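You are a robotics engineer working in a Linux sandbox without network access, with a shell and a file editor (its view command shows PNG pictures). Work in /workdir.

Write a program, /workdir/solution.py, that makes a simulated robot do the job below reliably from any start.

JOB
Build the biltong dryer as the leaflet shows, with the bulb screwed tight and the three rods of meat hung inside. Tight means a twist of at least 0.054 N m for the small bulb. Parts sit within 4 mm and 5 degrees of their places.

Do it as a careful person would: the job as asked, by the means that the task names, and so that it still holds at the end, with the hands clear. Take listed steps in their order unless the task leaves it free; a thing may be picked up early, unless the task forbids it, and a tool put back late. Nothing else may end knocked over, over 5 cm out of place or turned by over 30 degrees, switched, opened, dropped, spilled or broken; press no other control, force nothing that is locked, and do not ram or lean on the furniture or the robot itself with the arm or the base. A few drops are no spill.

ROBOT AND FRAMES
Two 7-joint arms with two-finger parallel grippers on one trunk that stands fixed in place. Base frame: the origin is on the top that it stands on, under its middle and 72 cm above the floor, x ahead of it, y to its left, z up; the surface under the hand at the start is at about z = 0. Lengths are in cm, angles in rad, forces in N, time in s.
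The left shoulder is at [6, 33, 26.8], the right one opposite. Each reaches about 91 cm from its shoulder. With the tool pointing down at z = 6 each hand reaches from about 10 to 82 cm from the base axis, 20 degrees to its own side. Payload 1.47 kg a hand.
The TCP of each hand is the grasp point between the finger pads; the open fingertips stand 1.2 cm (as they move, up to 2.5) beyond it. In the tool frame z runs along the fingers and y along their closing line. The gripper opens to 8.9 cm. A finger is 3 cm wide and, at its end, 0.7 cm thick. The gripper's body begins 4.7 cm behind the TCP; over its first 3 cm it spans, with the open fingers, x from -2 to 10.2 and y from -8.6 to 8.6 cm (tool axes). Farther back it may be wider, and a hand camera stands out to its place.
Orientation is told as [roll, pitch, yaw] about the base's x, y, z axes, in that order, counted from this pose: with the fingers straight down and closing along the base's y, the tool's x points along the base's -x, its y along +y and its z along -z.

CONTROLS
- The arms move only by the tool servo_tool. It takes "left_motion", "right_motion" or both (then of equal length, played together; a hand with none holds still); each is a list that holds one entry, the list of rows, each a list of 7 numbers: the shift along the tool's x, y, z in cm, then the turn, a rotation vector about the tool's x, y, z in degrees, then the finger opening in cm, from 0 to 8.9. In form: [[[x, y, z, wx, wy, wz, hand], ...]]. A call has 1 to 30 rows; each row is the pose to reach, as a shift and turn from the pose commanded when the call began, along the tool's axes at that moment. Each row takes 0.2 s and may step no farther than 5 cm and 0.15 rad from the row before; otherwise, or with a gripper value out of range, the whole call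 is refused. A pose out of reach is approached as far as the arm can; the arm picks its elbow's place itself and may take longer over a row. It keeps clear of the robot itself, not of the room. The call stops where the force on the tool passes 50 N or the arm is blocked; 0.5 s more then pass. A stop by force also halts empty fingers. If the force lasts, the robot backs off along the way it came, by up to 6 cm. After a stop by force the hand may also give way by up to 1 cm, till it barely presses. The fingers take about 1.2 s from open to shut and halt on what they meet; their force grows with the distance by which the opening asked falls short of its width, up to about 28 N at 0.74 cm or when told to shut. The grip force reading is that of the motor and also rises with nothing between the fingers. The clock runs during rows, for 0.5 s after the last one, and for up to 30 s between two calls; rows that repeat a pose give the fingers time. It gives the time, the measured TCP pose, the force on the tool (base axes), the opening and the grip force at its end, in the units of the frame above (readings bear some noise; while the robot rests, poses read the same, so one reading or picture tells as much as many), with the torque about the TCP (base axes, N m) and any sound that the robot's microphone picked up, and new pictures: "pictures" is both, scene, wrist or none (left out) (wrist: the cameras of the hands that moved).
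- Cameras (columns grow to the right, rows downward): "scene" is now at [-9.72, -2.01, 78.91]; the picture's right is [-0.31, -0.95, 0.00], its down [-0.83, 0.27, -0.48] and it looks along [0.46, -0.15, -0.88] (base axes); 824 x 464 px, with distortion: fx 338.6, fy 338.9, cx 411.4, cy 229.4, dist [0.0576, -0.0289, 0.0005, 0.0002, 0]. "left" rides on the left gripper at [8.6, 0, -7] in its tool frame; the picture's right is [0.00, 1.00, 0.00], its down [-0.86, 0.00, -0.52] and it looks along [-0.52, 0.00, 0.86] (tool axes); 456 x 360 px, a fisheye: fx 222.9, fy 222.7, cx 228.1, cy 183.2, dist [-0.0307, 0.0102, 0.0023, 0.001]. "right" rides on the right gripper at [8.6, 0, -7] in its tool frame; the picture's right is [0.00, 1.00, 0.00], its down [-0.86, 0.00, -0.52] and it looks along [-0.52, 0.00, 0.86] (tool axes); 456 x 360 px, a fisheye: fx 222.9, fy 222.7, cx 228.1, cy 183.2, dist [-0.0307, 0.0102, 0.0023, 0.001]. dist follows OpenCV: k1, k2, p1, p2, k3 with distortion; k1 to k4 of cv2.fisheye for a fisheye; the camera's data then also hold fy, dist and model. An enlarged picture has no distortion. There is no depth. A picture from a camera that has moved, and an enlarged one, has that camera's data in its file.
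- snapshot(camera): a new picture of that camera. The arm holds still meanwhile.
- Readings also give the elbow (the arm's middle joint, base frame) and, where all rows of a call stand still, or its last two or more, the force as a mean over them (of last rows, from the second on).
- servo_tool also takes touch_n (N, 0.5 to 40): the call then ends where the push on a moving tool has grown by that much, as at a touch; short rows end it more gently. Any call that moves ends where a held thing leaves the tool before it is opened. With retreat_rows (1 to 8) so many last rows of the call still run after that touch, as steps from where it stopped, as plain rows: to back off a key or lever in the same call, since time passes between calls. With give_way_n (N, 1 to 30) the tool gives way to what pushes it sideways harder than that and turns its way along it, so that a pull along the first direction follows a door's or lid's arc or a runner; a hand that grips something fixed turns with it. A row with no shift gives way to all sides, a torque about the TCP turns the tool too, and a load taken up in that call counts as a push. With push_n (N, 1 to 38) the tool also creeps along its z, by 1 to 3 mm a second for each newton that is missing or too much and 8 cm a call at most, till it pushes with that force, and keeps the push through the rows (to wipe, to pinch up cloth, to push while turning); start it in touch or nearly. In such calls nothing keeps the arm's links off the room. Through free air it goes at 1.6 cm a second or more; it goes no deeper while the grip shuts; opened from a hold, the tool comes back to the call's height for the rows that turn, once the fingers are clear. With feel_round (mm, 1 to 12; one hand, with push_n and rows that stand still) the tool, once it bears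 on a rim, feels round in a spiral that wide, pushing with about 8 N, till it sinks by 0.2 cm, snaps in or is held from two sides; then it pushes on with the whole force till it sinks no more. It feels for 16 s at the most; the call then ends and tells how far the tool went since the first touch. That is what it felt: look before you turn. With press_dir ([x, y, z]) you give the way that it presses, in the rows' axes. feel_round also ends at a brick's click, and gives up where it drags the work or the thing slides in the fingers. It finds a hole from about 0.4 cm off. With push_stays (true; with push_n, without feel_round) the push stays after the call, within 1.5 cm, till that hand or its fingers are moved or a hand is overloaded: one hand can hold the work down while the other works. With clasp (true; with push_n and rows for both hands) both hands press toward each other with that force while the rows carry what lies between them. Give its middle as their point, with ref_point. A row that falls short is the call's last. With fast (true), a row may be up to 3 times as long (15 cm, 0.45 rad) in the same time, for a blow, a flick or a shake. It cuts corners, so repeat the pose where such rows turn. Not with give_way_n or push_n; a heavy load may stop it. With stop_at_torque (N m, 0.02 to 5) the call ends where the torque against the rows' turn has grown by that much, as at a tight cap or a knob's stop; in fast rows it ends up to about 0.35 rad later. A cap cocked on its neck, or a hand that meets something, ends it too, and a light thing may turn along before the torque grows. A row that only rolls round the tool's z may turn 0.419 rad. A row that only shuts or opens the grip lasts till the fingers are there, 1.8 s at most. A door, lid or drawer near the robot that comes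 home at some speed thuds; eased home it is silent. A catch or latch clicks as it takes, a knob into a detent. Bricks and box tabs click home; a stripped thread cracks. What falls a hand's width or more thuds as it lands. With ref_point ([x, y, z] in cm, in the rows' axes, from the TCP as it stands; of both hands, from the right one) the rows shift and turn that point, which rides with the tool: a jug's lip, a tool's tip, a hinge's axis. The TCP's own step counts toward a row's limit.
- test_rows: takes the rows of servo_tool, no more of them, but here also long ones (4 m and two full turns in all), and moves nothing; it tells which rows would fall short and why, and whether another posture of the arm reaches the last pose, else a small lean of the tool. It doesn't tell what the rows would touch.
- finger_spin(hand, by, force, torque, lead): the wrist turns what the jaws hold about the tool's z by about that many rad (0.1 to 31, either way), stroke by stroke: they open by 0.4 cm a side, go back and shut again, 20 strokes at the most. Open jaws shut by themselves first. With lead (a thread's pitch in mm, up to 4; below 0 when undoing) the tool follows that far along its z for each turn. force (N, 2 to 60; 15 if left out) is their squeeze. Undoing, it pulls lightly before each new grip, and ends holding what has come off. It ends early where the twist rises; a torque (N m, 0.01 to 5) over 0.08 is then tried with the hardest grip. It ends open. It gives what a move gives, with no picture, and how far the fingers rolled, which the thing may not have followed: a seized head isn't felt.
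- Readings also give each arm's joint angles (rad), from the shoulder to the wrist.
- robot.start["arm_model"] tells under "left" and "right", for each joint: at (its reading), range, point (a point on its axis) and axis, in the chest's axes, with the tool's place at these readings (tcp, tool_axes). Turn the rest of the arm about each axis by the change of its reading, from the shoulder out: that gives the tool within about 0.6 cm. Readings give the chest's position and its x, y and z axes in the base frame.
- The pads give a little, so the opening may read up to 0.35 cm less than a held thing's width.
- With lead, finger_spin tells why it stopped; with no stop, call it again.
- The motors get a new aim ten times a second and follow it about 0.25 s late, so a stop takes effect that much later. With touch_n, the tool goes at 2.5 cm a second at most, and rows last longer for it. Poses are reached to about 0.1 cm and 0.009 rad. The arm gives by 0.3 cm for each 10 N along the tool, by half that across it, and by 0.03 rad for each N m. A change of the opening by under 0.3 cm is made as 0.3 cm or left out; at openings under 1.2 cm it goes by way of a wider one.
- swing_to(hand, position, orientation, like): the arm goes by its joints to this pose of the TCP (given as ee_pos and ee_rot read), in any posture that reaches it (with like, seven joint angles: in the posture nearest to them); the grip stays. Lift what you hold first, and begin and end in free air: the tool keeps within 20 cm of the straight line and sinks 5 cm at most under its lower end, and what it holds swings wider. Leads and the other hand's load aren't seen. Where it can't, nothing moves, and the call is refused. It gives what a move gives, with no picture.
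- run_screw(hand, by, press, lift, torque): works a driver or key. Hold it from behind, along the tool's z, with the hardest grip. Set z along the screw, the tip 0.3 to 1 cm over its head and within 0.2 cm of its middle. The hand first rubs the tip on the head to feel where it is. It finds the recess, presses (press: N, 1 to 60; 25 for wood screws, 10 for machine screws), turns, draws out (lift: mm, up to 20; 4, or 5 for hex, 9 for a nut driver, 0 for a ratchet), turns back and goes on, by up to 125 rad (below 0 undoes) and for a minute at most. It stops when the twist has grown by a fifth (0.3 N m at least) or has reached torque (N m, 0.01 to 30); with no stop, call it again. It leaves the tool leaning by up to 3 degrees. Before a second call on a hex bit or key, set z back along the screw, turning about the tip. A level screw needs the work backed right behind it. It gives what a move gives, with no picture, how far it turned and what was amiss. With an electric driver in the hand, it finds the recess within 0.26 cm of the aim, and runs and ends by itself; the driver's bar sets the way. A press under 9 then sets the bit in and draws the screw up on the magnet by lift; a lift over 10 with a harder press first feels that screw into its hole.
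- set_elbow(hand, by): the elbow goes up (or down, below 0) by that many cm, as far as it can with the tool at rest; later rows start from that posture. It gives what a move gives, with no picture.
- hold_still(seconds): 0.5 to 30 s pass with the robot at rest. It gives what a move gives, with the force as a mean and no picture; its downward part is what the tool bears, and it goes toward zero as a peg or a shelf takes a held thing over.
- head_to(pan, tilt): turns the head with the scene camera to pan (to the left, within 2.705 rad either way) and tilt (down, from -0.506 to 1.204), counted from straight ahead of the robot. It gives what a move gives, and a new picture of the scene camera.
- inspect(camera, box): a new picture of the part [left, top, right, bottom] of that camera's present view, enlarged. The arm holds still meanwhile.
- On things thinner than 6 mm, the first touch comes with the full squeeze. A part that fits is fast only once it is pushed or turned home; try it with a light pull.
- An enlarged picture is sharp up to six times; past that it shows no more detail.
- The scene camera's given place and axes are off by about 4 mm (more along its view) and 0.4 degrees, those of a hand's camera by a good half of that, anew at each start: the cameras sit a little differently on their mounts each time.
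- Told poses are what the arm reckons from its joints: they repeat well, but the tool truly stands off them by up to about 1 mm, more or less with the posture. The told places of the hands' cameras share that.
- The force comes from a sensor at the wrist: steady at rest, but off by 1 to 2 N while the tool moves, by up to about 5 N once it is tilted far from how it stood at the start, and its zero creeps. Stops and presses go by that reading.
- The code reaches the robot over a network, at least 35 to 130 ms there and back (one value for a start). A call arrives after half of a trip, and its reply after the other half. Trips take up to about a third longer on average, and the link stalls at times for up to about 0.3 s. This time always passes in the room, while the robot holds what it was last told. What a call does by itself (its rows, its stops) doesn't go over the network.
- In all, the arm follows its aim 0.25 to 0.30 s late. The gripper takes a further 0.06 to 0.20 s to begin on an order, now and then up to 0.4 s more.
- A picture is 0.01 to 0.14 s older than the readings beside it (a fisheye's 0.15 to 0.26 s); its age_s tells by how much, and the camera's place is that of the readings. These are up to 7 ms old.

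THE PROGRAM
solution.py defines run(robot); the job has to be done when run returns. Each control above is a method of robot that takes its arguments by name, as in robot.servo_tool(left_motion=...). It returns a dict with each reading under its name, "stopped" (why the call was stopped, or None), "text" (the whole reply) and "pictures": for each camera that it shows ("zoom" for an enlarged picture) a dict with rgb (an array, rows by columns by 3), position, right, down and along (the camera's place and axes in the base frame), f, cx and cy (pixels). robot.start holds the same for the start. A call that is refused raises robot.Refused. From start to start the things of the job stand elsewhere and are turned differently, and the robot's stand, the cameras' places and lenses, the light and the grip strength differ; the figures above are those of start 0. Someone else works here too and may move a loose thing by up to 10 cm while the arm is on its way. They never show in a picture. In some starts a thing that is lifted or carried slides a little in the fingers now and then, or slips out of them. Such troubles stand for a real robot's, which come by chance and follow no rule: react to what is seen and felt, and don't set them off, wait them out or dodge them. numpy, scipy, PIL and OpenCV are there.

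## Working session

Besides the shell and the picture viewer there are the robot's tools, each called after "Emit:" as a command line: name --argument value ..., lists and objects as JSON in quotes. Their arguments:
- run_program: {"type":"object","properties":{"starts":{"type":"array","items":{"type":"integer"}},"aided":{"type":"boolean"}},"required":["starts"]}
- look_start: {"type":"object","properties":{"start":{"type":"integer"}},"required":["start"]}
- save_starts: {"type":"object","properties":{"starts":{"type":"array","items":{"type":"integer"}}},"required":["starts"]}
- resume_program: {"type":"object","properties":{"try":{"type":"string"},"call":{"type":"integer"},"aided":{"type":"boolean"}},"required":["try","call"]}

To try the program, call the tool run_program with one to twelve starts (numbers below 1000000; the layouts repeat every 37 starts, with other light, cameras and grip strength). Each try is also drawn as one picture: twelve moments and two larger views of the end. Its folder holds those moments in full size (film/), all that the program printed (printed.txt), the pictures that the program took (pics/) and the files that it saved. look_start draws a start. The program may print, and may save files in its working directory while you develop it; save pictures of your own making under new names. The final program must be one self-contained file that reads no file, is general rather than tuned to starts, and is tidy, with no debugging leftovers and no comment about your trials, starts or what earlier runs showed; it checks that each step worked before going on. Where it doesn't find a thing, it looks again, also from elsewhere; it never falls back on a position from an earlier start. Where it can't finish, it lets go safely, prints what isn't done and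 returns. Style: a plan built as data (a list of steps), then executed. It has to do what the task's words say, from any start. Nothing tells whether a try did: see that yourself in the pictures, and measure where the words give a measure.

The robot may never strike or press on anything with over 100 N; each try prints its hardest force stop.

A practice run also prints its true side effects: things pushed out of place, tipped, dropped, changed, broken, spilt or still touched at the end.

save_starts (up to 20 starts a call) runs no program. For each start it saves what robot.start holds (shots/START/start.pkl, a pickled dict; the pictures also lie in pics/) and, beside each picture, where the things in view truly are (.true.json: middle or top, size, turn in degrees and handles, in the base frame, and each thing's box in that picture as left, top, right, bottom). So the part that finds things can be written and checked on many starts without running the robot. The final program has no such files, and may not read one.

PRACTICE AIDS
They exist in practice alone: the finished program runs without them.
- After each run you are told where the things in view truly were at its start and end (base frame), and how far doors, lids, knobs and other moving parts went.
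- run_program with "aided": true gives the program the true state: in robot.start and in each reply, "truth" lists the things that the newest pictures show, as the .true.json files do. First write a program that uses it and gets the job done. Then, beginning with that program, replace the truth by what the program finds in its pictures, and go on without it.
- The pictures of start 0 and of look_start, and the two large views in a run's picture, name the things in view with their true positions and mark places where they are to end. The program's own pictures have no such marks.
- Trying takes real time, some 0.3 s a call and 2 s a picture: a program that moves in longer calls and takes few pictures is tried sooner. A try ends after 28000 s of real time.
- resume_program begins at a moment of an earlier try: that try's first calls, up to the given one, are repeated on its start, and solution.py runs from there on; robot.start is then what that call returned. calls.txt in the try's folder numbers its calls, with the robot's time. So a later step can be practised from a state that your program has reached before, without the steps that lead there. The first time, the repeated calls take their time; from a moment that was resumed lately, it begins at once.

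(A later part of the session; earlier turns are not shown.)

```bash
cd /workdir && cat src/45_kinds.py src/50_bench.py src/55_plan.py
```

```text
# ---------------------------------------------------------------- kinds of things

FLAT = (1, 1, 0.05, 0.002, 0.002, 0.05)
LOOSE = (1, 1, 0.4, 0.12, 0.12, 0.1)
SEATED = (0.4, 0.4, 0.15, 0.02, 0.02, 0.02)


@dataclass(eq=False)
class Kind:
    """turns is how often the shape repeats in a full turn (0: round); a holder has contents, with their poses in it;
    match is the least rating at which such a thing counts as found."""
    name: str
    shape: Shape
    turns: int
    doubt: tuple
    floor: float = 0.0
    contents: tuple = ()
    match: float = 0.085

    def likenesses(self):
        """The turns that leave such a thing looking the same."""
        count = self.turns or 24
        return [turn(z=2 * PI * k / count) for k in range(count)]

    def attitudes(self):
        """How such a thing may rest after a fall: on top of something, or propped on one side."""
        bearings = np.arange(4 if self.turns else 1) * PI / 4
        leans = [turn(angle * math.cos(bearing), angle * math.sin(bearing)) for angle in (0.22, 0.45) for bearing in bearings]
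        return [shift(z=2.0)] + [shift(z=-apply(lean, self.shape.corners)[:, 2].min()) @ lean for lean in leans]


BASE = Kind('base', base_shape(), 2, FLAT)
BULB = Kind('bulb', bulb_shape(), 0, SEATED)
GUARD = Kind('guard', guard_shape(), 0, LOOSE, MAT / 2)
DISH = Kind('dish', dish_shape(), 2, LOOSE, MAT / 2)
BOARD = Kind('end board', board_shape(), 1, SEATED)
PANE = Kind('pane', pane_shape(), 2, SEATED)
ROD = Kind('rod', rod_shape(), 2, (0.4, 0.4, 0.15, 0.02, 0, 0.02))
LID = Kind('lid', lid_shape(), 2, (1, 1, 0.4, 0.04, 0.04, 0.1), MAT)
FAN = Kind('fan', fan_shape(), 0, LOOSE, MAT / 2)
LEAFLET = Kind('leaflet', leaflet_shape(), 1, FLAT)
RACK = Kind('rack', rack_shape(), 1, FLAT, match=0.07, contents=(
    (BULB, shift(-4.4, -4.0, 0.8)), (PANE, shift(1.0, 0, MAT)), (PANE, shift(5.2, 0, MAT)),
    (BOARD, shift(9.6, 0, MAT)), (BOARD, shift(14.2, 0, MAT))))
STAND = Kind('rod stand', stand_shape(), 1, FLAT, match=0.07, contents=tuple(
    (ROD, shift(x, 0, 3.6)) for x in (5.0, 9.2, 13.4)))


class Thing(Body):
    """Its riders stand in or on it and go where it goes."""

    def __init__(self, kind, pose=np.eye(4), holder=None):
        super().__init__(kind.shape, pose)
        self.kind, self.holder, self.built, self.lost, self.tried_grips = kind, holder, False, False, []
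        self.riders = [Thing(member, pose @ seat, self) for member, seat in kind.contents]

    def doubt(self, spread):
        super().doubt(spread)
        if spread is not FIXED and not self.kind.turns:
            self.spread[5] = 0

    @property
    def corners(self):
        return apply(self.pose, self.shape.corners)

    @property
    def group(self):
        return [self] + self.riders

    def whole(self):
        """A stand-in that has the shape of this thing with its riders."""
        stand_in = copy.copy(self)
        stand_in.shape = Shape()
        for member in self.group:
            stand_in.shape.include(member.shape, inverse(self.pose) @ member.pose)
        stand_in.doubt(self.kind.doubt)
        return stand_in

    def move_to(self, pose):
        motion = pose @ inverse(self.pose)
        for member in self.group:
            member.pose = motion @ member.pose

    def ride(self, holder):
        if self.holder:
            self.holder.riders.remove(self)
        if holder:
            holder.riders.append(self)
        self.holder = holder


# ---------------------------------------------------------------- the bench: what stands where

TABLE = ((-2, 72), (-78, 78))
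TABLE_TOP = block(200, 200, -10, 0)
PARKED, OVER_ALL, OVER_PARTS = 36.0, 31.0, 22.0
WALL_BEHIND_STAND, WALL_BESIDE_BASE = 17.5, 53.0
# Ways round: how far to go straight at first, and how far to swing out.
DETOURS = ((0, 0), (0, -7), (0, -14), (10, 0), (0, 8))
SLACK = (0.04, 0.04, 0.04, 0.001, 0.001, 0.001)
WANTED = (RACK, STAND, LEAFLET, LID, FAN, DISH, DISH, GUARD)
# Views for the left hand, mirrored for the right: offset from the base's middle, bearing, elevation, distance.
FIRST_VIEWS = (((0, 0, 2), -1.3, 1.1, 32), ((0, 27, 0), -PI / 2, 1.15, 41), ((20, 36, 0), 0, 1.2, 41),
               ((-2, 38, 0), PI / 2, 1.3, 41), ((0, 0, 2), 1.3, 1.0, 32))
MORE_VIEWS = (((-10, 25, 0), 0, 1.05, 43), ((30, 40, 0), -PI / 2, 1.3, 41), ((5, 55, 0), -0.8, 1.2, 41),
              ((-12, 55, 0), 0, 1.05, 43), ((10, 25, 0), 0.8, 1.3, 41))


class GiveUp(Exception):
    """The job cannot go on."""


class Mishap(Exception):
    """This attempt at a step has failed."""


def robot_mounts():
    shape = Shape()
    for y in (33, -33):
        shape.lathe((6.5, 0), (6.5, 1.2), frame=shift(6, y))
        shape.lathe((4.8, 1.2), (4.8, 32), frame=shift(6, y))
    shape.lathe((5.2, 0), (5.2, 4.6))
    shape.solids += [block(10, 3, 4.5, 9.2, x=-2.3), Solid(rectangle(2.2, 1.8, 9) + rectangle(2.2, 1.8, 72, x=-13))]
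    return Body(shape, np.eye(4))


def as_told(picture):
    """The same picture, with nothing about its camera left to adjust."""
    return Picture(picture.data, Estimate(picture.mount.pose), None, picture.screens)


class Bench:
    def __init__(self, robot):
        self.robot = robot
        self.hands = [Hand(robot, 'left'), Hand(robot, 'right')]
        self.scene = Camera(robot, 'scene', (0.5, 0.5, 1.0, 0.008, 0.008, 0.008))
        self.mounts = robot_mounts()
        self.room = [TABLE_TOP]
        self.base = Thing(BASE)
        self.things = []
        self.safe_height = OVER_ALL

    def all(self, kind):
        return [thing for thing in self.things if thing.kind is kind]

    def other(self, hand):
        return self.hands[1 - self.hands.index(hand)]

    def scenery(self, *without):
        return [self.mounts] + [thing for thing in self.things if thing not in without]

    def obstacles(self, hand, *without):
        placed = [entry for body in self.scenery(*without) for entry in body.placed()]
        return as_obstacles(placed + self.other(hand).arm() + [(np.eye(4), solid) for solid in self.room])

    def take(self, camera, points=None):
        return camera.take(points, [entry for hand in self.hands for entry in hand.arm()])

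    def routes(self, hand, start, goal, points, obstacles):
        """Ways from start to goal on which the points, riding with the tool, pass everything: low and roomy ones first."""
        for margin in (1.5, 0.5):
            detours = list(DETOURS if distance(start, goal) > 15 else DETOURS[:1])
            for height in max(self.safe_height, min(start[2, 3], goal[2, 3])) + np.arange(0, 40, 2.0):
                for detour in list(detours):
                    rise, across, fall = hand.way(start, goal, height, *detour)
                    tested = [across[-1], *across[bool(detour[0]):]]
                    if clearance(points, tested, obstacles, margin + 0.1, margin) > margin:
                        detours.remove(detour)
                        yield [start] + rise + across + fall

    def ways(self, hand, goal, points, obstacles):
        """The routes from here that the arm can make."""
        return filter(hand.reaches, self.routes(hand, hand.aim, goal, points, obstacles))

    def travel(self, hand, goal, points, obstacles):
        """Follows the first way to the goal; where a joint comes to its end after all, goes back and follows the next."""
        for way in self.ways(hand, goal, points, obstacles):
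            if hand.follow(way):
                hand.raise_elbow()
                return True
            say(hand, '   travel stop')  #DBG
            if not (hand.fell_short and hand.retrace(way)):
                break
        print('   travel not possible', hand.side, where(goal @ inverse(DOWN)))  #DBG
        return False

    def visit(self, hand, goal):
        """Takes the empty hand to a pose. Returns whether it got there."""
        return self.travel(hand, goal, gripper_skin(hand.opening), self.obstacles(hand))

    def view(self, hand, offset, bearing, elevation, reach):
        target = self.base.pose[:3, 3] + np.multiply(offset, (1, hand.outward, 1))
        return self.visit(hand, viewing_pose(target, bearing * hand.outward, elevation, reach))

    def park(self, hand):
        """Puts the hand aside, high up, where its camera sees the base between the open fingers; unwinds the arm there."""
        x, y = self.base.pose[:2, 3] + (0, 35 * hand.outward)
        aheads = [hand.shoulder[0] + math.sqrt(max(radius ** 2 - (y - hand.shoulder[1]) ** 2, 18 ** 2)) for radius in (28, 32, 37)]
        goals = [tool_pose((ahead, y, PARKED), math.atan2(-35 * hand.outward, x - ahead), -0.35) for ahead in aheads]
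        there = any(np.linalg.norm(difference(hand.pose, goal) * (1, 1, 1, 15, 15, 15)) < 3 for goal in goals)
        if not (there or any(self.visit(hand, goal) for goal in goals)):
            hand.line(shift(z=max(0.0, PARKED - hand.aim[2, 3])) @ hand.aim)
            if hand.pose[2, 3] < OVER_ALL or not hand.swing(goals[0]):
                raise GiveUp(f'the {hand.side} hand cannot get out of the way')
        if hand.wound and hand.swing(hand.aim):
            hand.raise_elbow()
        if hand.opening != OPEN:
            hand.grip(OPEN)

    def seek(self, thing, pictures, area=TABLE, attitudes=()):
        """Puts the thing where it matches the pictures best, clear of all others, upright or in one of the attitudes.
        Returns whether it matches anywhere."""
        kind, stand_in, scenery = thing.kind, thing.whole(), self.scenery(*thing.group)
        others = as_obstacles([entry for body in scenery for entry in body.placed()])
        upper = kind.shape.skin[kind.shape.skin[:, 2] > 0.6 * kind.shape.skin[:, 2].max()]
        footprint = np.vstack([upper * (1, 1, share) + (0, 0, 0.8) for share in (0.4, 1.0)])
        spots = search(stand_in.shape, pictures, scenery, area, kind.floor, kind.turns)
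        for attitude in attitudes:
            lying = Shape()
            lying.include(stand_in.shape, attitude)
            spots += [(score, pose @ attitude) for score, pose in search(lying, pictures, scenery, area, kind.floor, 1)[:2]]
        matches = []
        for score, pose in sorted(spots, key=lambda spot: -spot[0]):
            if score > kind.match and len(matches) < 3 + len(attitudes) and clearance(footprint, [pose], others, 0.0) > -0.05:
                stand_in.pose = pose
                stand_in.doubt(kind.doubt)
                adjust([stand_in], pictures, scenery, WIDE)
                share = locate(stand_in, pictures, (0, 0.15 * kind.shape.corners[:, 1].max(), 0, 0, 0, 0), scenery, 1, 0)
                matches.append((score * share, stand_in.pose))
                print('   cand', kind.name, '%.2f %.2f' % (score, share), where(stand_in.pose))  #DBG
        rating, pose = max(matches, key=lambda match: match[0], default=(0, None))
        if rating > kind.match:
            thing.move_to(min((pose @ likeness for likeness in kind.likenesses()),
                              key=lambda alike: abs(wrap(heading(alike) - heading(thing.pose)))))
            self.things += [member for member in thing.group if member not in self.things]
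        return rating > kind.match

    def find_base(self):
        for pan, tilt_down in ((None, None), (0.0, 1.1), (-0.5, 1.0), (0.5, 1.0)):
            if pan is not None:
                self.scene.point(pan, tilt_down)
            if self.seek(self.base, [as_told(self.take(self.scene))], ((10, 60), (-45, 45))):
                return
        raise GiveUp('the base is nowhere to be seen')

    def calibrate(self, pictures):
        """Finds how the cameras sit on their mounts, from their views of the base."""
        base = self.base
        base.doubt(FLAT)
        for span in (2.4, 2.4, 0.8):
            for picture in pictures:
                seen, view = Body(base.shape, base.pose, (1, 1, 1, 0.008, 0.008, 0.02)), as_told(picture)
                locate(seen, [view], (span, span, span, 0, 0, 0), tries=4)
                picture.slack = Estimate(np.eye(4), SLACK)
                picture.slack.pose = inverse(view.pose) @ base.pose @ inverse(seen.pose) @ view.pose
            adjust([base], pictures)
            print('calib', where(base.pose), [('%.2f' % support(base, [p])[0], np.abs(difference(np.eye(4), p.slack.pose)[:3]).max().round(2).item()) for p in pictures])  #DBG
        for estimate in (base, self.scene.mount, *(hand.camera.mount for hand in self.hands)):
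            estimate.doubt(FIXED)

    def tour(self, views):
        """Lets each hand look round its side. Returns the close pictures of the base and the wide ones."""
        close, wide = [], []
        self.park(self.hands[1])
        for hand in self.hands:
            for offset, bearing, elevation, reach in views:
                if self.view(hand, offset, bearing, elevation, reach):
                    if reach < 35:
                        close.append(self.take(hand.camera, self.base.corners))
                    else:
                        wide.append(self.take(hand.camera))
            self.park(hand)
            close.append(self.take(hand.camera, self.base.corners))
        return close + [self.take(self.scene, self.base.corners)], wide + [self.take(self.scene)]

    def fence(self):
        """Allows for a wall on the right, just beyond the things that stand there."""
        stands = self.all(STAND)
        wall = stands[0].pose[1, 3] - WALL_BEHIND_STAND if stands else self.base.pose[1, 3] - WALL_BESIDE_BASE
        wall = min(wall, *(thing.corners[:, 1].min() - 0.3 for thing in self.things))
        self.room = [TABLE_TOP, block(200, 10, 0, 100, y=wall - 10)]

    def survey(self):
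        self.find_base()
        close, wide = self.tour(FIRST_VIEWS)
        self.calibrate(close)
        missing = [thing for thing in map(Thing, WANTED) if not self.seek(thing, wide)]
        self.fence()
        if missing:
            wide += self.tour(MORE_VIEWS)[1]
            for thing in missing:
                self.seek(thing, wide)
            self.fence()
        self.safe_height = 0.0 if all(map(self.all, (RACK, STAND, LEAFLET))) else OVER_ALL


# ---------------------------------------------------------------- the plan

ALONG, ACROSS = (0, PI), (PI / 2, -PI / 2)
ALL_ROUND = np.arange(24) * PI / 12
LEANS = (0.0, 0.26, -0.26, 0.52, -0.52)


@dataclass
class Hold:
    """The opening before, the width held and the opening after; grips are (cost, the tool's pose in the part's axes)."""
    opening: float
    width: float
    release: float
    grips: list


def pinch(spot, width, yaw, lean=0.0):
    """The tool's pose whose fingers, shut to that width, reach down to the spot."""
    return tool_pose(np.add(spot, (0, 0, finger_reach(width) * math.cos(lean) + 1.55 * abs(math.sin(lean)))), yaw, lean)


def pinches(spot, width, yaws, leans=(0.0,), cost=0.0):
    return [(cost + 2 * abs(lean), pinch(spot, width, yaw, lean)) for yaw in yaws for lean in leans]


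HOLDS = {
    BULB: Hold(4.5, 2.56, 4.5, pinches((0, 0, 2.2), 2.56, ALL_ROUND, (0.0, 0.17, -0.17))
               + pinches((0, 0, 3.0), 2.56, ALL_ROUND, cost=1.5)),
    GUARD: Hold(7.2, 5.05, 6.5, pinches((0, 0, 3.6), 5.05, ALL_ROUND, LEANS)),
    DISH: Hold(2.6, 0.3, 1.6, [grip for side in (-1, 1) for grip in pinches((0, side * 2.7, 1.0), 0.3, ALONG, LEANS)
                               + pinches((side * 4.4, 0, 1.0), 0.3, ACROSS, LEANS, cost=0.3)]),
    BOARD: Hold(3.0, 1.2, 2.6, pinches((0, 0, 11.9), 1.2, ACROSS)),
    PANE: Hold(2.8, 0.8, 2.2, pinches((0, 0, 10.6), 0.8, ACROSS)),
    ROD: Hold(2.0, 0.8, 1.25, [(abs(roll), shift(z=ROD_AXIS) @ turn(y=roll) @ pinch((0, 0, -1.25), 0.8, yaw))
                              for roll in (0, 0.25, -0.25, 0.42, -0.42) for yaw in ACROSS]),
    LID: Hold(7.4, 5.5, 7.0, pinches((0, 0, 1.78), 5.5, ALL_ROUND, LEANS)),
    FAN: Hold(7.5, 5.55, 7.0, pinches((0, 0, 0.95), 5.55, ALL_ROUND, LEANS)),
}


@dataclass
class Step:
    """place is the part's pose on its host. Counted from there, the part comes among others at the height entry, meets
    what takes it at the height mouth, and is in below the height play. A snug part has less room there than can be
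    seen; short is where the fingers must stop; twist is in N m."""
    name: str
    kind: Kind
    place: np.ndarray
    entry: float
    mouth: float
    play: float = 0.5
    host: Kind = BASE
    snug: bool = False
    short: float = 0.0
    twist: float = 0.0


PLAN = [
    Step('screw in the bulb', BULB, shift(z=3.1), 1.3, 1.3, 1.05, twist=0.08),
    Step('set the guard over the bulb', GUARD, shift(z=DECK), 5.8, 0.6, 0.25),
    Step('set the left dish in its pocket', DISH, shift(0, POCKET_Y, 1.0), 1.4, 1.4, 1.05, short=0.45),
    Step('set the right dish in its pocket', DISH, shift(0, -POCKET_Y, 1.0), 1.4, 1.4, 1.05, short=0.45),
    Step('stand the right end board in its slot', BOARD, shift(0, -SLOT_Y, 1.05) @ turn(z=-PI / 2), 3.0, 1.4, snug=True),
    Step('stand the left end board in its slot', BOARD, shift(0, SLOT_Y, 1.05) @ turn(z=PI / 2), 3.0, 1.4, snug=True),
    Step('slide the far pane down its grooves', PANE, shift(GROOVE, 0, DECK), 13.4, 13.4, snug=True),
    Step('slide the near pane down its grooves', PANE, shift(-GROOVE, 0, DECK), 13.4, 13.4, snug=True),
    Step('hang the far rod in its notches', ROD, shift(NOTCH, 0, 5.2), 10.6, 1.4),
    Step('hang the near rod in its notches', ROD, shift(-NOTCH, 0, 5.2), 10.6, 1.4),
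    Step('hang the middle rod in its notches', ROD, shift(0, 0, 5.2), 10.6, 1.4),
    Step('put on the lid', LID, shift(z=15.1), 0.8, 0.8, 0.33),
    Step('set the fan in the collar', FAN, shift(z=1.85), 1.35, 1.35, 0.7, host=LID),
]
```

```bash
cd /workdir && cat src/60_build.py src/90_run.py; cat dev/y.sh; cat dev/body.py; cat dev/spy.py
```

```text
# ---------------------------------------------------------------- building

HOVER = 8.0
TOUCH = 4.0
SURE, LIKELY = 0.45, 0.3
HELD = (0.5, 0.04, 0.5, 0.01, 0.1, 0.01)
STEADY = (0.05, 0.05, 0.02, 0.001, 0.001, 0.003)
ATTEMPTS = 6
NUDGES = ((0, 0), (0, 0), (0, 0.15), (0, -0.15), (0.1, 0), (-0.1, 0), (0, 0.3), (0, -0.3), (0.2, 0), (-0.2, 0))


@dataclass
class Move:
    """grip is the tool's pose in the thing's axes; likeness is how the thing is to be turned in its place."""
    step: Step
    thing: Thing
    hand: Hand
    grip: np.ndarray
    likeness: np.ndarray = None
    origin: np.ndarray = None

    @property
    def hold(self):
        return HOLDS[self.thing.kind]

    @property
    def taking(self):
        return self.thing.pose @ self.grip

    @property
    def hover(self):
        return self.taking @ shift(z=-HOVER)

    def bulk(self):
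        """Points of the hand and its load, in the tool's axes."""
        return np.vstack([gripper_skin(self.hold.width), apply(inverse(self.grip), self.thing.shape.skin)])


class Builder(Bench):
    def __init__(self, robot):
        super().__init__(robot)
        self.carried = None

    def goal(self, step):
        """The part's place, as the thing that takes it really stands."""
        return self.all(step.host)[0].pose @ step.place

    def options(self, step, thing, hand):
        """The hand's ways to take the thing and to put it in, the easiest and roomiest first."""
        hold, goal, obstacles = HOLDS[thing.kind], shift(z=step.short) @ self.goal(step), self.obstacles(hand, thing)
        known = {}

        def cost(pose, opening):
            key = (opening, *pose.round(2).ravel())
            if key not in known:
                known[key] = hand.strain(pose)
                over = [moved for back in (1, 3, 5, HOVER) for moved in (pose @ shift(z=-back), shift(z=back) @ pose)]
                for poses, weight in (([pose], 0.7), (over, 1.5)):
                    if known[key] < math.inf:
                        gap = clearance(gripper_skin(opening), poses, obstacles, 1.5)
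                        known[key] += weight * (1.5 - gap) ** 2 if gap > -0.1 else math.inf
            return known[key]

        rated = []
        for own_cost, grip in hold.grips:
            taking = thing.pose @ grip
            own_cost += sum(np.linalg.norm(difference(grip, tried) * (1, 1, 1, 4, 4, 4)) < 2 for tried in thing.tried_grips)
            if cost(taking, hold.opening) < math.inf:
                ends = [(goal @ likeness @ grip, likeness) for likeness in thing.kind.likenesses()]
                costs = [(cost(end, hold.release) + 0.05 * abs(hand.polar(end)[3] - hand.polar(taking)[3]), likeness)
                         for end, likeness in ends]
                placing_cost, likeness = min(costs, key=lambda entry: entry[0])
                rated.append((own_cost + cost(taking, hold.opening) + placing_cost, Move(step, thing, hand, grip, likeness)))
        return [move for rating, move in sorted(rated, key=lambda entry: entry[0]) if rating < math.inf]

    def above(self, move, height):
        """The tool's pose that holds the part so high over its place."""
        return shift(z=height) @ self.goal(move.step) @ move.likeness @ move.grip

    def height(self, move):
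        return (move.hand.pose @ inverse(move.grip))[2, 3] - self.goal(move.step)[2, 3]

    def choose(self, step, thing):
        """A move that the arm can make from beginning to end."""
        for hand in sorted(self.hands, key=lambda hand: hand.outward * (self.base.pose[1, 3] - thing.pose[1, 3])):
            self.park(self.other(hand))
            if hand.wound:
                self.park(hand)
            for move in self.options(step, thing, hand)[:40]:
                coming = next(self.ways(hand, move.hover, gripper_skin(move.hold.opening), self.obstacles(hand)), None)
                goings = self.routes(hand, move.taking, self.above(move, step.entry + 1.2), move.bulk(), self.obstacles(hand, thing))
                if coming and any(hand.reaches([*coming, *going, self.above(move, 0)]) for going in goings):
                    return move
                print('   option refused', hand.side, bool(coming), where(move.taking @ inverse(DOWN)))  #DBG
        raise GiveUp(f'neither hand can take the {thing.kind.name} to its place')

    def examine(self, thing, pictures, span, starts=()):
        """Fits the thing and its riders to close pictures, also from other starts. Returns the fit's support."""
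        fits = []
        for start in (thing.pose, *starts):
            seen = thing.whole()
            seen.pose = start
            seen.doubt(thing.kind.doubt)
            fits.append((locate(seen, pictures, (span, span, 0, 0, 0, 0), self.scenery(*thing.group)), seen.pose))
        share, pose = max(fits, key=lambda fit: fit[0])
        print('   examine', thing.kind.name, ' '.join('%.2f' % f[0] for f in fits), where(thing.pose), '->', where(pose), pictures[-1].number)  #DBG
        if share > LIKELY:
            thing.move_to(pose)
        return share

    def close_up(self, camera, *things):
        return self.take(camera, np.vstack([shifted for thing in things for shifted in (thing.corners - 1.0, thing.corners + 1.0)]))

    def find_again(self, thing):
        """Looks for a thing that is not where it was: first round about, then all over."""
        x, y = thing.pose[:2, 3]
        hand = min(self.hands, key=lambda hand: hand.outward * (self.base.pose[1, 3] - y))
        pictures = [self.take(hand.camera), self.take(self.scene)]
        safe_height, self.safe_height = self.safe_height, max(self.safe_height, OVER_PARTS)
        self.park(self.other(hand))
        for bearing in np.array([0, 2, -2, 1, -1, 3, -3, 4]) * PI / 4:
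            view = viewing_pose((x, y, 0), bearing, 1.2, 41)
            if len(pictures) < 5 and hand.strain(view) < math.inf and self.visit(hand, view):
                pictures.append(self.take(hand.camera))
        self.park(hand)
        pictures.append(self.take(self.scene))
        if not (self.seek(thing, pictures, ((x - 15, x + 15), (y - 15, y + 15)), thing.kind.attitudes())
                or self.seek(thing, self.tour(FIRST_VIEWS + MORE_VIEWS)[1])):
            raise GiveUp(f'the {thing.kind.name} is nowhere to be seen')
        self.safe_height = safe_height

    def close_in(self, move, sure):
        """Goes from over the thing down to it, looking on the way. Returns whether it stayed there and nothing was met."""
        hand, thing = move.hand, move.thing
        own, scene = self.close_up(hand.camera, thing), self.close_up(self.scene, thing.holder or thing)
        scene.slack = Estimate(np.eye(4), SLACK)
        if thing.holder:
            share = min(self.examine(thing.holder, [self.take(hand.camera), scene], 1.0), self.examine(thing, [own], 0.3))
        else:
            x, y, _ = apply(thing.pose, (0, 0, thing.shape.corners[:, 2].max()))
            share = self.examine(thing, [scene, own], 1.0, [shift(x, y, z) @ turn(z=heading(thing.pose)) for z in (0, MAT)])
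        if share < sure or not hand.line(move.taking @ shift(z=-4.5), 0.5, touch_n=TOUCH):
            return False
        near = self.close_up(hand.camera, thing)
        self.examine(thing, [own, near], 0.3)
        print('   near %.2f' % support(thing, [near], self.scenery(thing))[0])  #DBG
        return support(thing, [near], self.scenery(thing))[0] > LIKELY and hand.line(move.taking, 0.5, touch_n=TOUCH)

    def pick_up(self, step, thing):
        sure = LIKELY if thing.lost else SURE
        if thing.lost:
            self.find_again(thing.holder or thing)
        move = self.choose(step, thing)
        hand, hold = move.hand, move.hold
        thing.tried_grips.append(move.grip)
        print('  take', hand.side, where(move.taking @ inverse(DOWN)), 'put', where(self.above(move, 0) @ inverse(DOWN)))  #DBG
        hand.opening, thing.lost = hold.opening, True
        if not self.visit(hand, move.hover):
            raise Mishap('the hand was stopped on its way')
        if self.close_in(move, sure):
            hand.grip(0.0)
            say(hand, '   gripped')  #DBG
            if -0.25 < hand.width - hold.width < 0.35 and self.examine(copy.copy(thing), [self.close_up(hand.camera, thing)], 0.5) > LIKELY:
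                move.origin, thing.lost, self.carried = thing.pose, False, move
                return move
            hand.grip(hold.opening)
        say(hand, '   failed')  #DBG
        hand.line(hand.aim @ shift(z=-5))
        raise Mishap(f'the {thing.kind.name} was not where it had been')

    def track(self, move):
        """Notes where the load has got to, and that it is still in the fingers."""
        hand, thing = move.hand, move.thing
        thing.pose = hand.pose @ inverse(move.grip)
        if hand.width < max(0.4 * move.hold.width, move.hold.width - 0.5):
            print('SLIP', thing.kind.name, where(thing.pose), hand.reply['time_s'])  #DBG
            thing.lost, self.carried = np.linalg.norm(thing.pose[:2, 3] - move.origin[:2, 3]) > 4, None
            thing.pose = upright(shift(z=-thing.pose[2, 3]) @ thing.pose) if thing.lost else move.origin
            thing.ride(None)
            raise Mishap(f'the {thing.kind.name} slipped from the fingers')

    def carry(self, move, goal, step, **options):
        """Moves the hand with its load straight to the goal, or as far as it gets."""
        move.hand.line(goal, step, **options)
        if move.hand.reply['stopped']: say(move.hand, '   stop')  #DBG
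        self.track(move)

    def carry_to(self, move, goal):
        """Takes the load round whatever is in the way. Returns whether it got there."""
        arrived = self.travel(move.hand, goal, move.bulk(), self.obstacles(move.hand, move.thing))
        self.track(move)
        return arrived

    def bring(self, move, height, nudge=(0, 0), step=1.0):
        self.carry(move, shift(*self.base.pose[:2, :2] @ nudge) @ self.above(move, height), step, touch_n=TOUCH)

    def watch(self, hand, *things):
        """Close pictures of the things from all three cameras."""
        pictures = [self.close_up(camera, *things) for camera in (hand.camera, self.other(hand).camera, self.scene)]
        for picture in pictures:
            picture.slack = Estimate(np.eye(4), SLACK)
        return pictures

    def follow_base(self, pictures):
        """Fits the dryer, as far as it is built, to the pictures. Returns whether it is still about where it was."""
        rest = self.scenery(*self.base.group)
        for spans in ((0.6, 0.6, 0, 0, 0, 0), (2.5, 2.5, 0, 0, 0, 0.2)):
            dryer = self.base.whole()
            share = locate(dryer, pictures, spans, rest, 2, 4)
            print('   base %.2f' % share, where(dryer.pose))  #DBG
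            if share > SURE + 0.1:
                break
        if share > SURE:
            self.base.move_to(dryer.pose)
        return share > SURE

    def sight(self, move):
        """Measures where the dryer stands and how the part sits in the fingers."""
        hand, thing = move.hand, move.thing
        pictures = self.watch(hand, thing, *self.base.group)
        if not self.follow_base(pictures):
            self.base.lost = True
            raise Mishap('the base was not where it had been')
        for spans in ((1.0, 0, 1.6, 0, 0.2, 0), (2.5, 0, 2.5, 0, 0.5, 0)):
            held = Body(Shape(), hand.pose, HELD)
            held.shape.include(thing.shape, inverse(move.grip))
            share = locate(held, pictures, spans, self.scenery(thing))
            if share > SURE:
                break
        if share < LIKELY:
            raise Mishap(f'the {thing.kind.name} sits wrongly in the fingers')
        dryer = self.base.whole()
        dryer.doubt(STEADY)
        adjust([held, dryer], pictures, self.scenery(thing, *self.base.group))
        self.base.move_to(dryer.pose)
        print('   sight', where(self.base.pose), 'held %.2f' % share, difference(hand.pose, held.pose), ['%.2f' % support(held, [p], self.scenery(thing))[0] for p in pictures], pictures[0].number)  #DBG
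        thing.pose = held.pose @ inverse(move.grip)
        move.grip = inverse(thing.pose) @ hand.pose
        if not thing.kind.turns:
            move.likeness = turn(z=heading(thing.pose) - heading(self.goal(move.step)))

    def put_in(self, move):
        step, hand = move.step, move.hand
        if not self.carry_to(move, self.above(move, step.entry + 1.2)):
            raise Mishap('the way to the dryer was blocked')
        move.thing.ride(None)
        self.sight(move)
        if step.entry > step.mouth + 2:
            self.bring(move, step.entry + 0.5)
            self.bring(move, step.mouth + 1.2)
            self.sight(move)
        for nudge in NUDGES:
            self.bring(move, step.mouth + 0.5, nudge)
            self.bring(move, -0.3, nudge, 0.25)
            print('   lowered to %.2f' % self.height(move), nudge)  #DBG
            if self.height(move) < step.play:
                return
            self.carry(move, shift(z=max(1.0, step.mouth + 1.0 - self.height(move))) @ hand.aim, 1.0)
            self.sight(move)
        raise Mishap(f'the {move.thing.kind.name} does not go in')

    def screw(self, move):
        """Turns the bulb about a turn at a time, setting the hand back on its axis in between."""
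        hand = move.hand
        hand.grip(move.hold.release)
        self.carried = None
        spot = apply(self.goal(move.step), (0, 0, self.height(move) + 3.0))
        hand.line(pinch(spot, move.hold.width, heading(hand.aim @ inverse(DOWN))))
        hand.follow(hand.sweep(hand.aim, pinch(spot, move.hold.width, hand.polar(hand.aim)[0] + PI)))
        for _ in range(12):
            hand.raise_elbow()
            hand.line(tool_pose((*spot[:2], hand.aim[2, 3]), heading(hand.aim @ inverse(DOWN))))
            hand.read(self.robot.finger_spin(hand=hand.side, by=6.0, torque=move.step.twist, lead=2.8))
            hand.aim = hand.pose
            print('   spin', hand.reply['stopped'], hand.reply['fingers rolled'], where(hand.pose @ inverse(DOWN)), hand.joints, hand.reply['time_s'])  #DBG
            if 'torque asked for' in (hand.reply['stopped'] or '') and hand.reply['fingers rolled'] < 0.3:
                return
        self.let_go(move)
        raise GiveUp('the bulb does not get tight')

    def let_go(self, move):
        hand = move.hand
        hand.grip(move.hold.release)
        self.carried = None
        hand.line(hand.aim @ shift(z=-4), 1.0)
        hand.line(shift(z=5) @ hand.aim)

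    def put_back(self):
        """Sets what a hand still holds down where it came from, or failing that on what lies under it."""
        move = self.carried
        back = self.carry_to(move, shift(z=3) @ move.origin @ move.grip)
        self.carry(move, shift(z=-3 if back else -move.thing.corners[:, 2].min()) @ move.hand.aim, 0.5, touch_n=TOUCH)
        self.let_go(move)

    def check(self, move):
        """Looks whether the part sits in its place, and if so counts it as built in."""
        thing, step = move.thing, move.step
        pictures = self.watch(move.hand, thing)
        self.follow_base(pictures)
        goal = self.goal(step) @ move.likeness
        released, thing.pose = thing.pose, goal
        share = self.examine(thing, pictures, 0.5, [released])
        error = difference(goal, thing.pose)
        print('   placed', error)  #DBG
        if share < LIKELY or np.linalg.norm(error[:3]) > 0.38 or error[2] > 0.26 or np.linalg.norm(error[3:5]) > 0.04:
            thing.lost = share < LIKELY
            raise (GiveUp if step.twist else Mishap)(f'the {thing.kind.name} does not sit in its place')
        if step.snug:
            thing.pose = goal
        thing.built = True
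        thing.ride(self.base)

    def perform(self, step):
        for _ in range(ATTEMPTS):
            thing = next((thing for thing in self.all(step.kind) if not thing.built), None)
            if not thing:
                raise GiveUp(f'the {step.kind.name} is nowhere to be seen')
            try:
                if self.carried:
                    self.put_back()
                if self.base.lost:
                    self.find_again(self.base)
                    self.base.lost = False
                move = self.pick_up(step, thing)
                self.put_in(move)
                if step.twist:
                    self.screw(move)
                self.let_go(move)
                self.check(move)
                return
            except Mishap as mishap:
                print(f'{step.name}: {mishap}')
        raise GiveUp('too many attempts have failed')

    def stand_back(self):
        """Empties the hands and takes them out of the way."""
        for action in [self.put_back] * bool(self.carried) + [functools.partial(self.park, hand) for hand in self.hands]:
            try:
                action()
            except (GiveUp, Mishap, self.robot.Refused) as trouble:
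                print(trouble)


def run(robot):
    builder, steps = Builder(robot), list(PLAN)
    try:
        builder.survey()
        while steps:
            builder.perform(steps[0])
            steps.pop(0)
        print('The dryer is built.')
    except (GiveUp, robot.Refused) as reason:
        print(f'Stopped because {reason}. Not done: {"; ".join(step.name for step in steps)}.')
    builder.stand_back()
#!/bin/bash
# experiment build: y.sh < body
cd /workdir; cat src/*.py dev/spy.py - > solution.py; python3 -m py_compile solution.py
FIRST, LAST, STATE = %s, %s, %r
class _Counter:
    def __init__(s, robot): s._r = robot; s.n = 0; s.start = robot.start; s.Refused = robot.Refused
    def __getattr__(s, k):
        f = getattr(s._r, k)
        def g(**kw):
            s.n += 1; return f(**kw)
        return g
def _dump(b, name):
    import sys
    ids = {id(t): k for k, t in enumerate(b.things)}
    st = dict(things=[(t.kind.name, t.pose, t.built, ids.get(id(t.holder))) for t in b.things], room=[s.corners for s in b.room], calls=b.robot.n, start=b.robot.start, told=b.scene.told,
              mounts=[c.mount.pose for c in (b.scene, b.hands[0].camera, b.hands[1].camera)], hands=[(h.aim, h.opening, h.reply) for h in b.hands])
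    _pickle.dump(st, open(name, 'wb'))
def _load(robot, name):
    st = _pickle.load(open(name, 'rb')); robot.start = st['start']; robot.n = st['calls']; b = Builder(robot)
    kinds = {k.name: k for k in (BASE, BULB, GUARD, DISH, BOARD, PANE, ROD, LID, FAN, LEAFLET, RACK, STAND)}
    for n, pose, place, _ in st['things']:
        t = Thing(kinds[n], pose); t.riders = []; t.built = place is not None and place is not False; b.things.append(t)
    for t, (_, _, _, h) in zip(b.things, st['things']):
        if h is not None: t.ride(b.things[h])
    b.base = b.all(BASE)[0]; b.room = [Solid(c) for c in st['room']]
    for c, m in zip((b.scene, b.hands[0].camera, b.hands[1].camera), st['mounts']): c.mount.pose = m; c.mount.doubt(FIXED)
    for h, (aim, op, rep) in zip(b.hands, st['hands']): h.aim, h.opening = aim, op; h.read(rep)
    b.safe_height = 0.0; b.scene.told = st.get('told', b.scene.told)
    return b
def run(robot):
    import time
    robot = _Counter(robot)
    if STATE: b = _load(robot, '/workdir/runs/' + STATE + '/state_%%02d.pkl' %% FIRST)
    else:
        b = Builder(robot); b.survey()
        for t in b.things: print(' ',t.kind.name, where(t.pose))
    for k in range(FIRST, LAST):
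        _dump(b, 'state_%%02d.pkl' %% k); print('== step', k, PLAN[k].name, 'calls', robot.n, 'cpu %%.0f' %% time.process_time(), [h.joints[2] for h in b.hands]); _TAG[0] = str(k)
        try: b.perform(PLAN[k])
        except GiveUp as e: print('GIVE UP', k, e); b.stand_back(); return
    _dump(b, 'state_%%02d.pkl' %% LAST); print('== end calls', robot.n)
    if LAST == len(PLAN): b.stand_back()


import pickle as _pickle
_LOG = []
_take = Camera.take
def _spy_take(self, points=None, screens=()):
    p = _take(self, points, screens)
    _LOG.append(dict(camera=self.name, data={k: v for k, v in p.data.items()}, tag=_TAG[0], mount=self.mount.pose.copy(),
                     screens=[(a,b.corners) for a,b in screens], hands={h.side: (h.pose.copy(), h.width) for h in _HANDS}))
    with open('shot_%03d.pkl' % len(_LOG), 'wb') as f: _pickle.dump(_LOG[-1], f)
    p.number = len(_LOG)
    return p
Camera.take = _spy_take
_HANDS = []; _TAG = ['']
_init = Hand.__init__
def _spy_init(self, *a):
    _init(self, *a); _HANDS[:] = [h for h in _HANDS if h.side != self.side] + [self]
Hand.__init__ = _spy_init
np.set_printoptions(precision=3, suppress=True, linewidth=200)
def say(h, tag=''):
    r = h.reply; s = h.side
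    print(tag, r['time_s'], r[s + '_ee_pos'], 'F', r[s + '_contact_force'], 'T', r[s + '_ft_torque'], 'w', h.width, (r['stopped'] or '').split('): ')[-1][:40],
          [str(v)[:200] for k, v in r.items() if 'reach' in k] or '', h.joints if any('reach' in k for k in r) else '')
def where(p): return '(%.2f %.2f %.2f y%.1f t%.1f)' % (*p[:3, 3], math.degrees(heading(p)), math.degrees(tilt(p)))

_out = open('log.txt', 'w')
_print = print
def print(*a, **k):
    _print(*a, **k, file=_out); _out.flush()
    if not str(a[0]).startswith((' ', '==', 'calib')): _print(*a, **k)
```

```bash
cd /workdir && grep -n -A22 "== step 8" runs/029_start55/log.txt | cut -c1-260; echo ------; grep -n -A40 "== step 2" runs/029_start50/log.txt | cut -c1-220
```

```text
173:== step 8 hang the far rod in its notches calls 283 cpu 199 [0.03, -0.031]
174-  take right (41.17 -27.34 14.42 y-89.6 t14.4) put (30.75 11.39 15.93 y-89.6 t14.3)
175-   travel stop 621.4 [38.54, -27.06, 23.77] F [-0.2, 0.5, -0.1] T [-0.06, -0.02, -0.01] w 2.05 the arm was blocked (forearm on somethin  
176-   travel not possible right (39.18 -27.34 22.17 y-89.6 t14.4)
177-hang the far rod in its notches: the hand was stopped on its way
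178-   cand rod stand 0.27 0.69 (36.50 -27.37 0.03 y0.4 t0.0)
179-   cand rod stand 0.14 0.38 (33.93 -27.12 3.45 y0.2 t12.8)
180-   cand rod stand 0.13 0.44 (36.54 -34.01 0.03 y0.5 t0.0)
181-   cand rod stand 0.12 0.47 (32.28 -27.40 0.04 y0.3 t0.0)
182-   cand rod stand 0.11 0.35 (35.69 -26.89 1.97 y1.2 t0.0)
183-   cand rod stand 0.10 0.44 (50.66 -27.29 0.04 y-179.8 t0.1)
184-   cand rod stand 0.09 0.36 (33.43 -27.90 4.50 y-4.0 t12.8)
185-   cand rod stand 0.09 0.38 (27.89 -27.47 7.07 y0.3 t25.8)
186-   cand rod stand 0.09 0.49 (40.69 -27.35 -0.00 y0.3 t0.1)
187-   cand rod stand 0.09 0.34 (33.50 -25.12 4.54 y3.4 t12.6)
188-   cand rod stand 0.09 0.33 (34.85 -26.64 2.84 y7.5 t12.7)
189-   cand rod stand 0.09 0.34 (29.44 -26.78 3.49 y-1.6 t12.7)
190-  take right (41.79 -27.34 14.42 y90.4 t14.3) put (30.75 11.39 15.93 y-89.6 t14.3)
191-   examine rod stand 0.74 (36.50 -27.37 0.03 y0.4 t0.0) -> (36.51 -27.43 -0.03 y0.4 t0.1) 114
192-   examine rod 0.77 (41.51 -27.40 3.58 y0.4 t0.1) -> (41.47 -27.39 3.53 y0.4 t0.2) 113
193-   examine rod 0.83 (41.47 -27.39 3.53 y0.4 t0.2) -> (41.46 -27.36 3.50 y0.4 t0.1) 116
194-   near 0.89
195-   gripped 690.9 [41.75, -27.31, 14.33] F [-1.3, 0.3, 0.1] T [-0.03, -0.05, 0.01] w 0.76   
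------
79:== step 2 set the left dish in its pocket calls 120 cpu 98 [0.103, -0.255]
80-  take left (31.58 26.90 3.81 y89.8 t2.4) put (35.68 -6.61 4.44 y87.6 t0.0)
81-   examine dish 0.78 0.68 0.90 (27.05 26.98 0.52 y-0.2 t2.4) -> (27.05 26.73 0.69 y-0.6 t0.0) 40
82-   examine dish 0.77 (27.05 26.73 0.69 y-0.6 t0.0) -> (27.01 26.81 0.58 y0.1 t1.3) 42
83-   near 0.76
84-   gripped 328.5 [31.44, 26.8, 4.06] F [0.4, -0.2, 0.6] T [0.01, 0.15, 0.0] w 0.26   
85-   examine dish 0.77 (27.01 26.81 0.58 y0.1 t1.3) -> (27.01 26.73 0.60 y0.1 t0.4) 43
86-   base 0.93 (31.03 -13.24 0.00 y-2.5 t0.1)
87-   sight (31.02 -13.25 0.00 y-2.5 t0.1) held 0.67 [ 0.086 -0.038  0.048  0.019  0.018 -0.001] ['0.74', '0.57', '0.75'] 44
88-   stop 342.3 [35.68, -6.53, 4.89] F [-0.5, 1.1, 3.8] T [0.03, 0.05, -0.01] w 0.26 the force on the tool changed by as much  
89-   lowered to 0.41 (0, 0)
90-   base 0.90 (31.00 -13.17 -0.00 y-2.4 t0.0)
91-   examine dish 0.82 0.73 (31.28 -6.38 1.00 y-2.4 t0.0) -> (31.40 -6.55 1.17 y-2.5 t1.4) 49
92-   placed [ 0.126 -0.164  0.177 -0.024  0.003 -0.002]
93-== step 3 set the right dish in its pocket calls 145 cpu 116 [0.031, -0.255]
94-  take left (23.08 33.04 4.71 y-154.0 t12.9) put (26.31 -19.78 4.76 y87.6 t14.9)
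95-   examine dish 0.76 0.66 0.76 (21.38 36.85 0.69 y-63.6 t4.3) -> (21.42 36.83 0.59 y-64.5 t7.8) 50
96-   examine dish 0.63 (21.42 36.83 0.59 y-64.5 t7.8) -> (21.40 36.82 0.57 y-64.5 t7.7) 52
97-   near 0.35
98-   gripped 372.7 [22.75, 32.93, 4.57] F [0.2, -0.2, 0.0] T [0.05, 0.03, 0.0] w 0.0   
99-   failed 374.1 [22.75, 32.93, 4.57] F [0.0, -0.2, 0.1] T [0.06, 0.0, 0.0] w 2.61   
100-set the right dish in its pocket: the dish was not where it had been
101-   cand dish 0.45 0.53 (17.55 37.58 0.21 y116.6 t2.6)
102-   cand dish 0.34 0.53 (17.55 37.58 0.22 y116.7 t2.7)
103-   cand dish 0.29 0.34 (17.08 37.21 1.27 y116.6 t22.8)
104-   cand dish 0.27 0.53 (17.56 37.57 0.23 y116.7 t2.7)
105-   cand dish 0.27 0.52 (17.56 37.57 0.23 y116.8 t2.7)
106-   cand dish 0.25 0.48 (17.47 37.55 0.32 y-64.6 t6.0)
107-   cand dish 0.24 0.36 (18.42 37.09 2.23 y127.1 t27.1)
108-   cand dish 0.24 0.39 (18.07 37.34 1.47 y122.5 t21.7)
109-   cand dish 0.20 0.38 (18.81 37.46 1.99 y118.0 t7.4)
110-   cand dish 0.19 0.33 (17.72 38.34 2.47 y-76.7 t27.8)
111-   cand dish 0.16 0.31 (19.13 37.75 2.13 y113.0 t21.6)
112-   cand dish 0.13 0.32 (15.58 38.52 -0.04 y27.0 t2.4)
113-  take left (15.63 41.67 3.83 y-153.6 t16.8) put (35.10 -20.15 4.76 y87.6 t14.9)
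114-   examine dish 0.49 0.51 0.50 (17.55 37.58 0.21 y-63.4 t2.6) -> (17.47 37.54 -0.04 y-64.0 t0.5) 59
115-   examine dish 0.85 (17.47 37.54 -0.04 y-64.0 t0.5) -> (17.45 37.52 -0.05 y-64.3 t0.6) 61
116-   near 0.93
117-   gripped 441.1 [15.6, 41.53, 3.67] F [-0.3, -0.2, 1.6] T [-0.1, -0.04, -0.02] w 0.33   
118-   examine dish 0.82 (17.45 37.52 -0.05 y-64.3 t0.6) -> (17.50 37.56 -0.00 y-64.2 t0.4) 62
119-   base 0.84 (30.97 -13.17 -0.03 y-2.4 t0.0)
```

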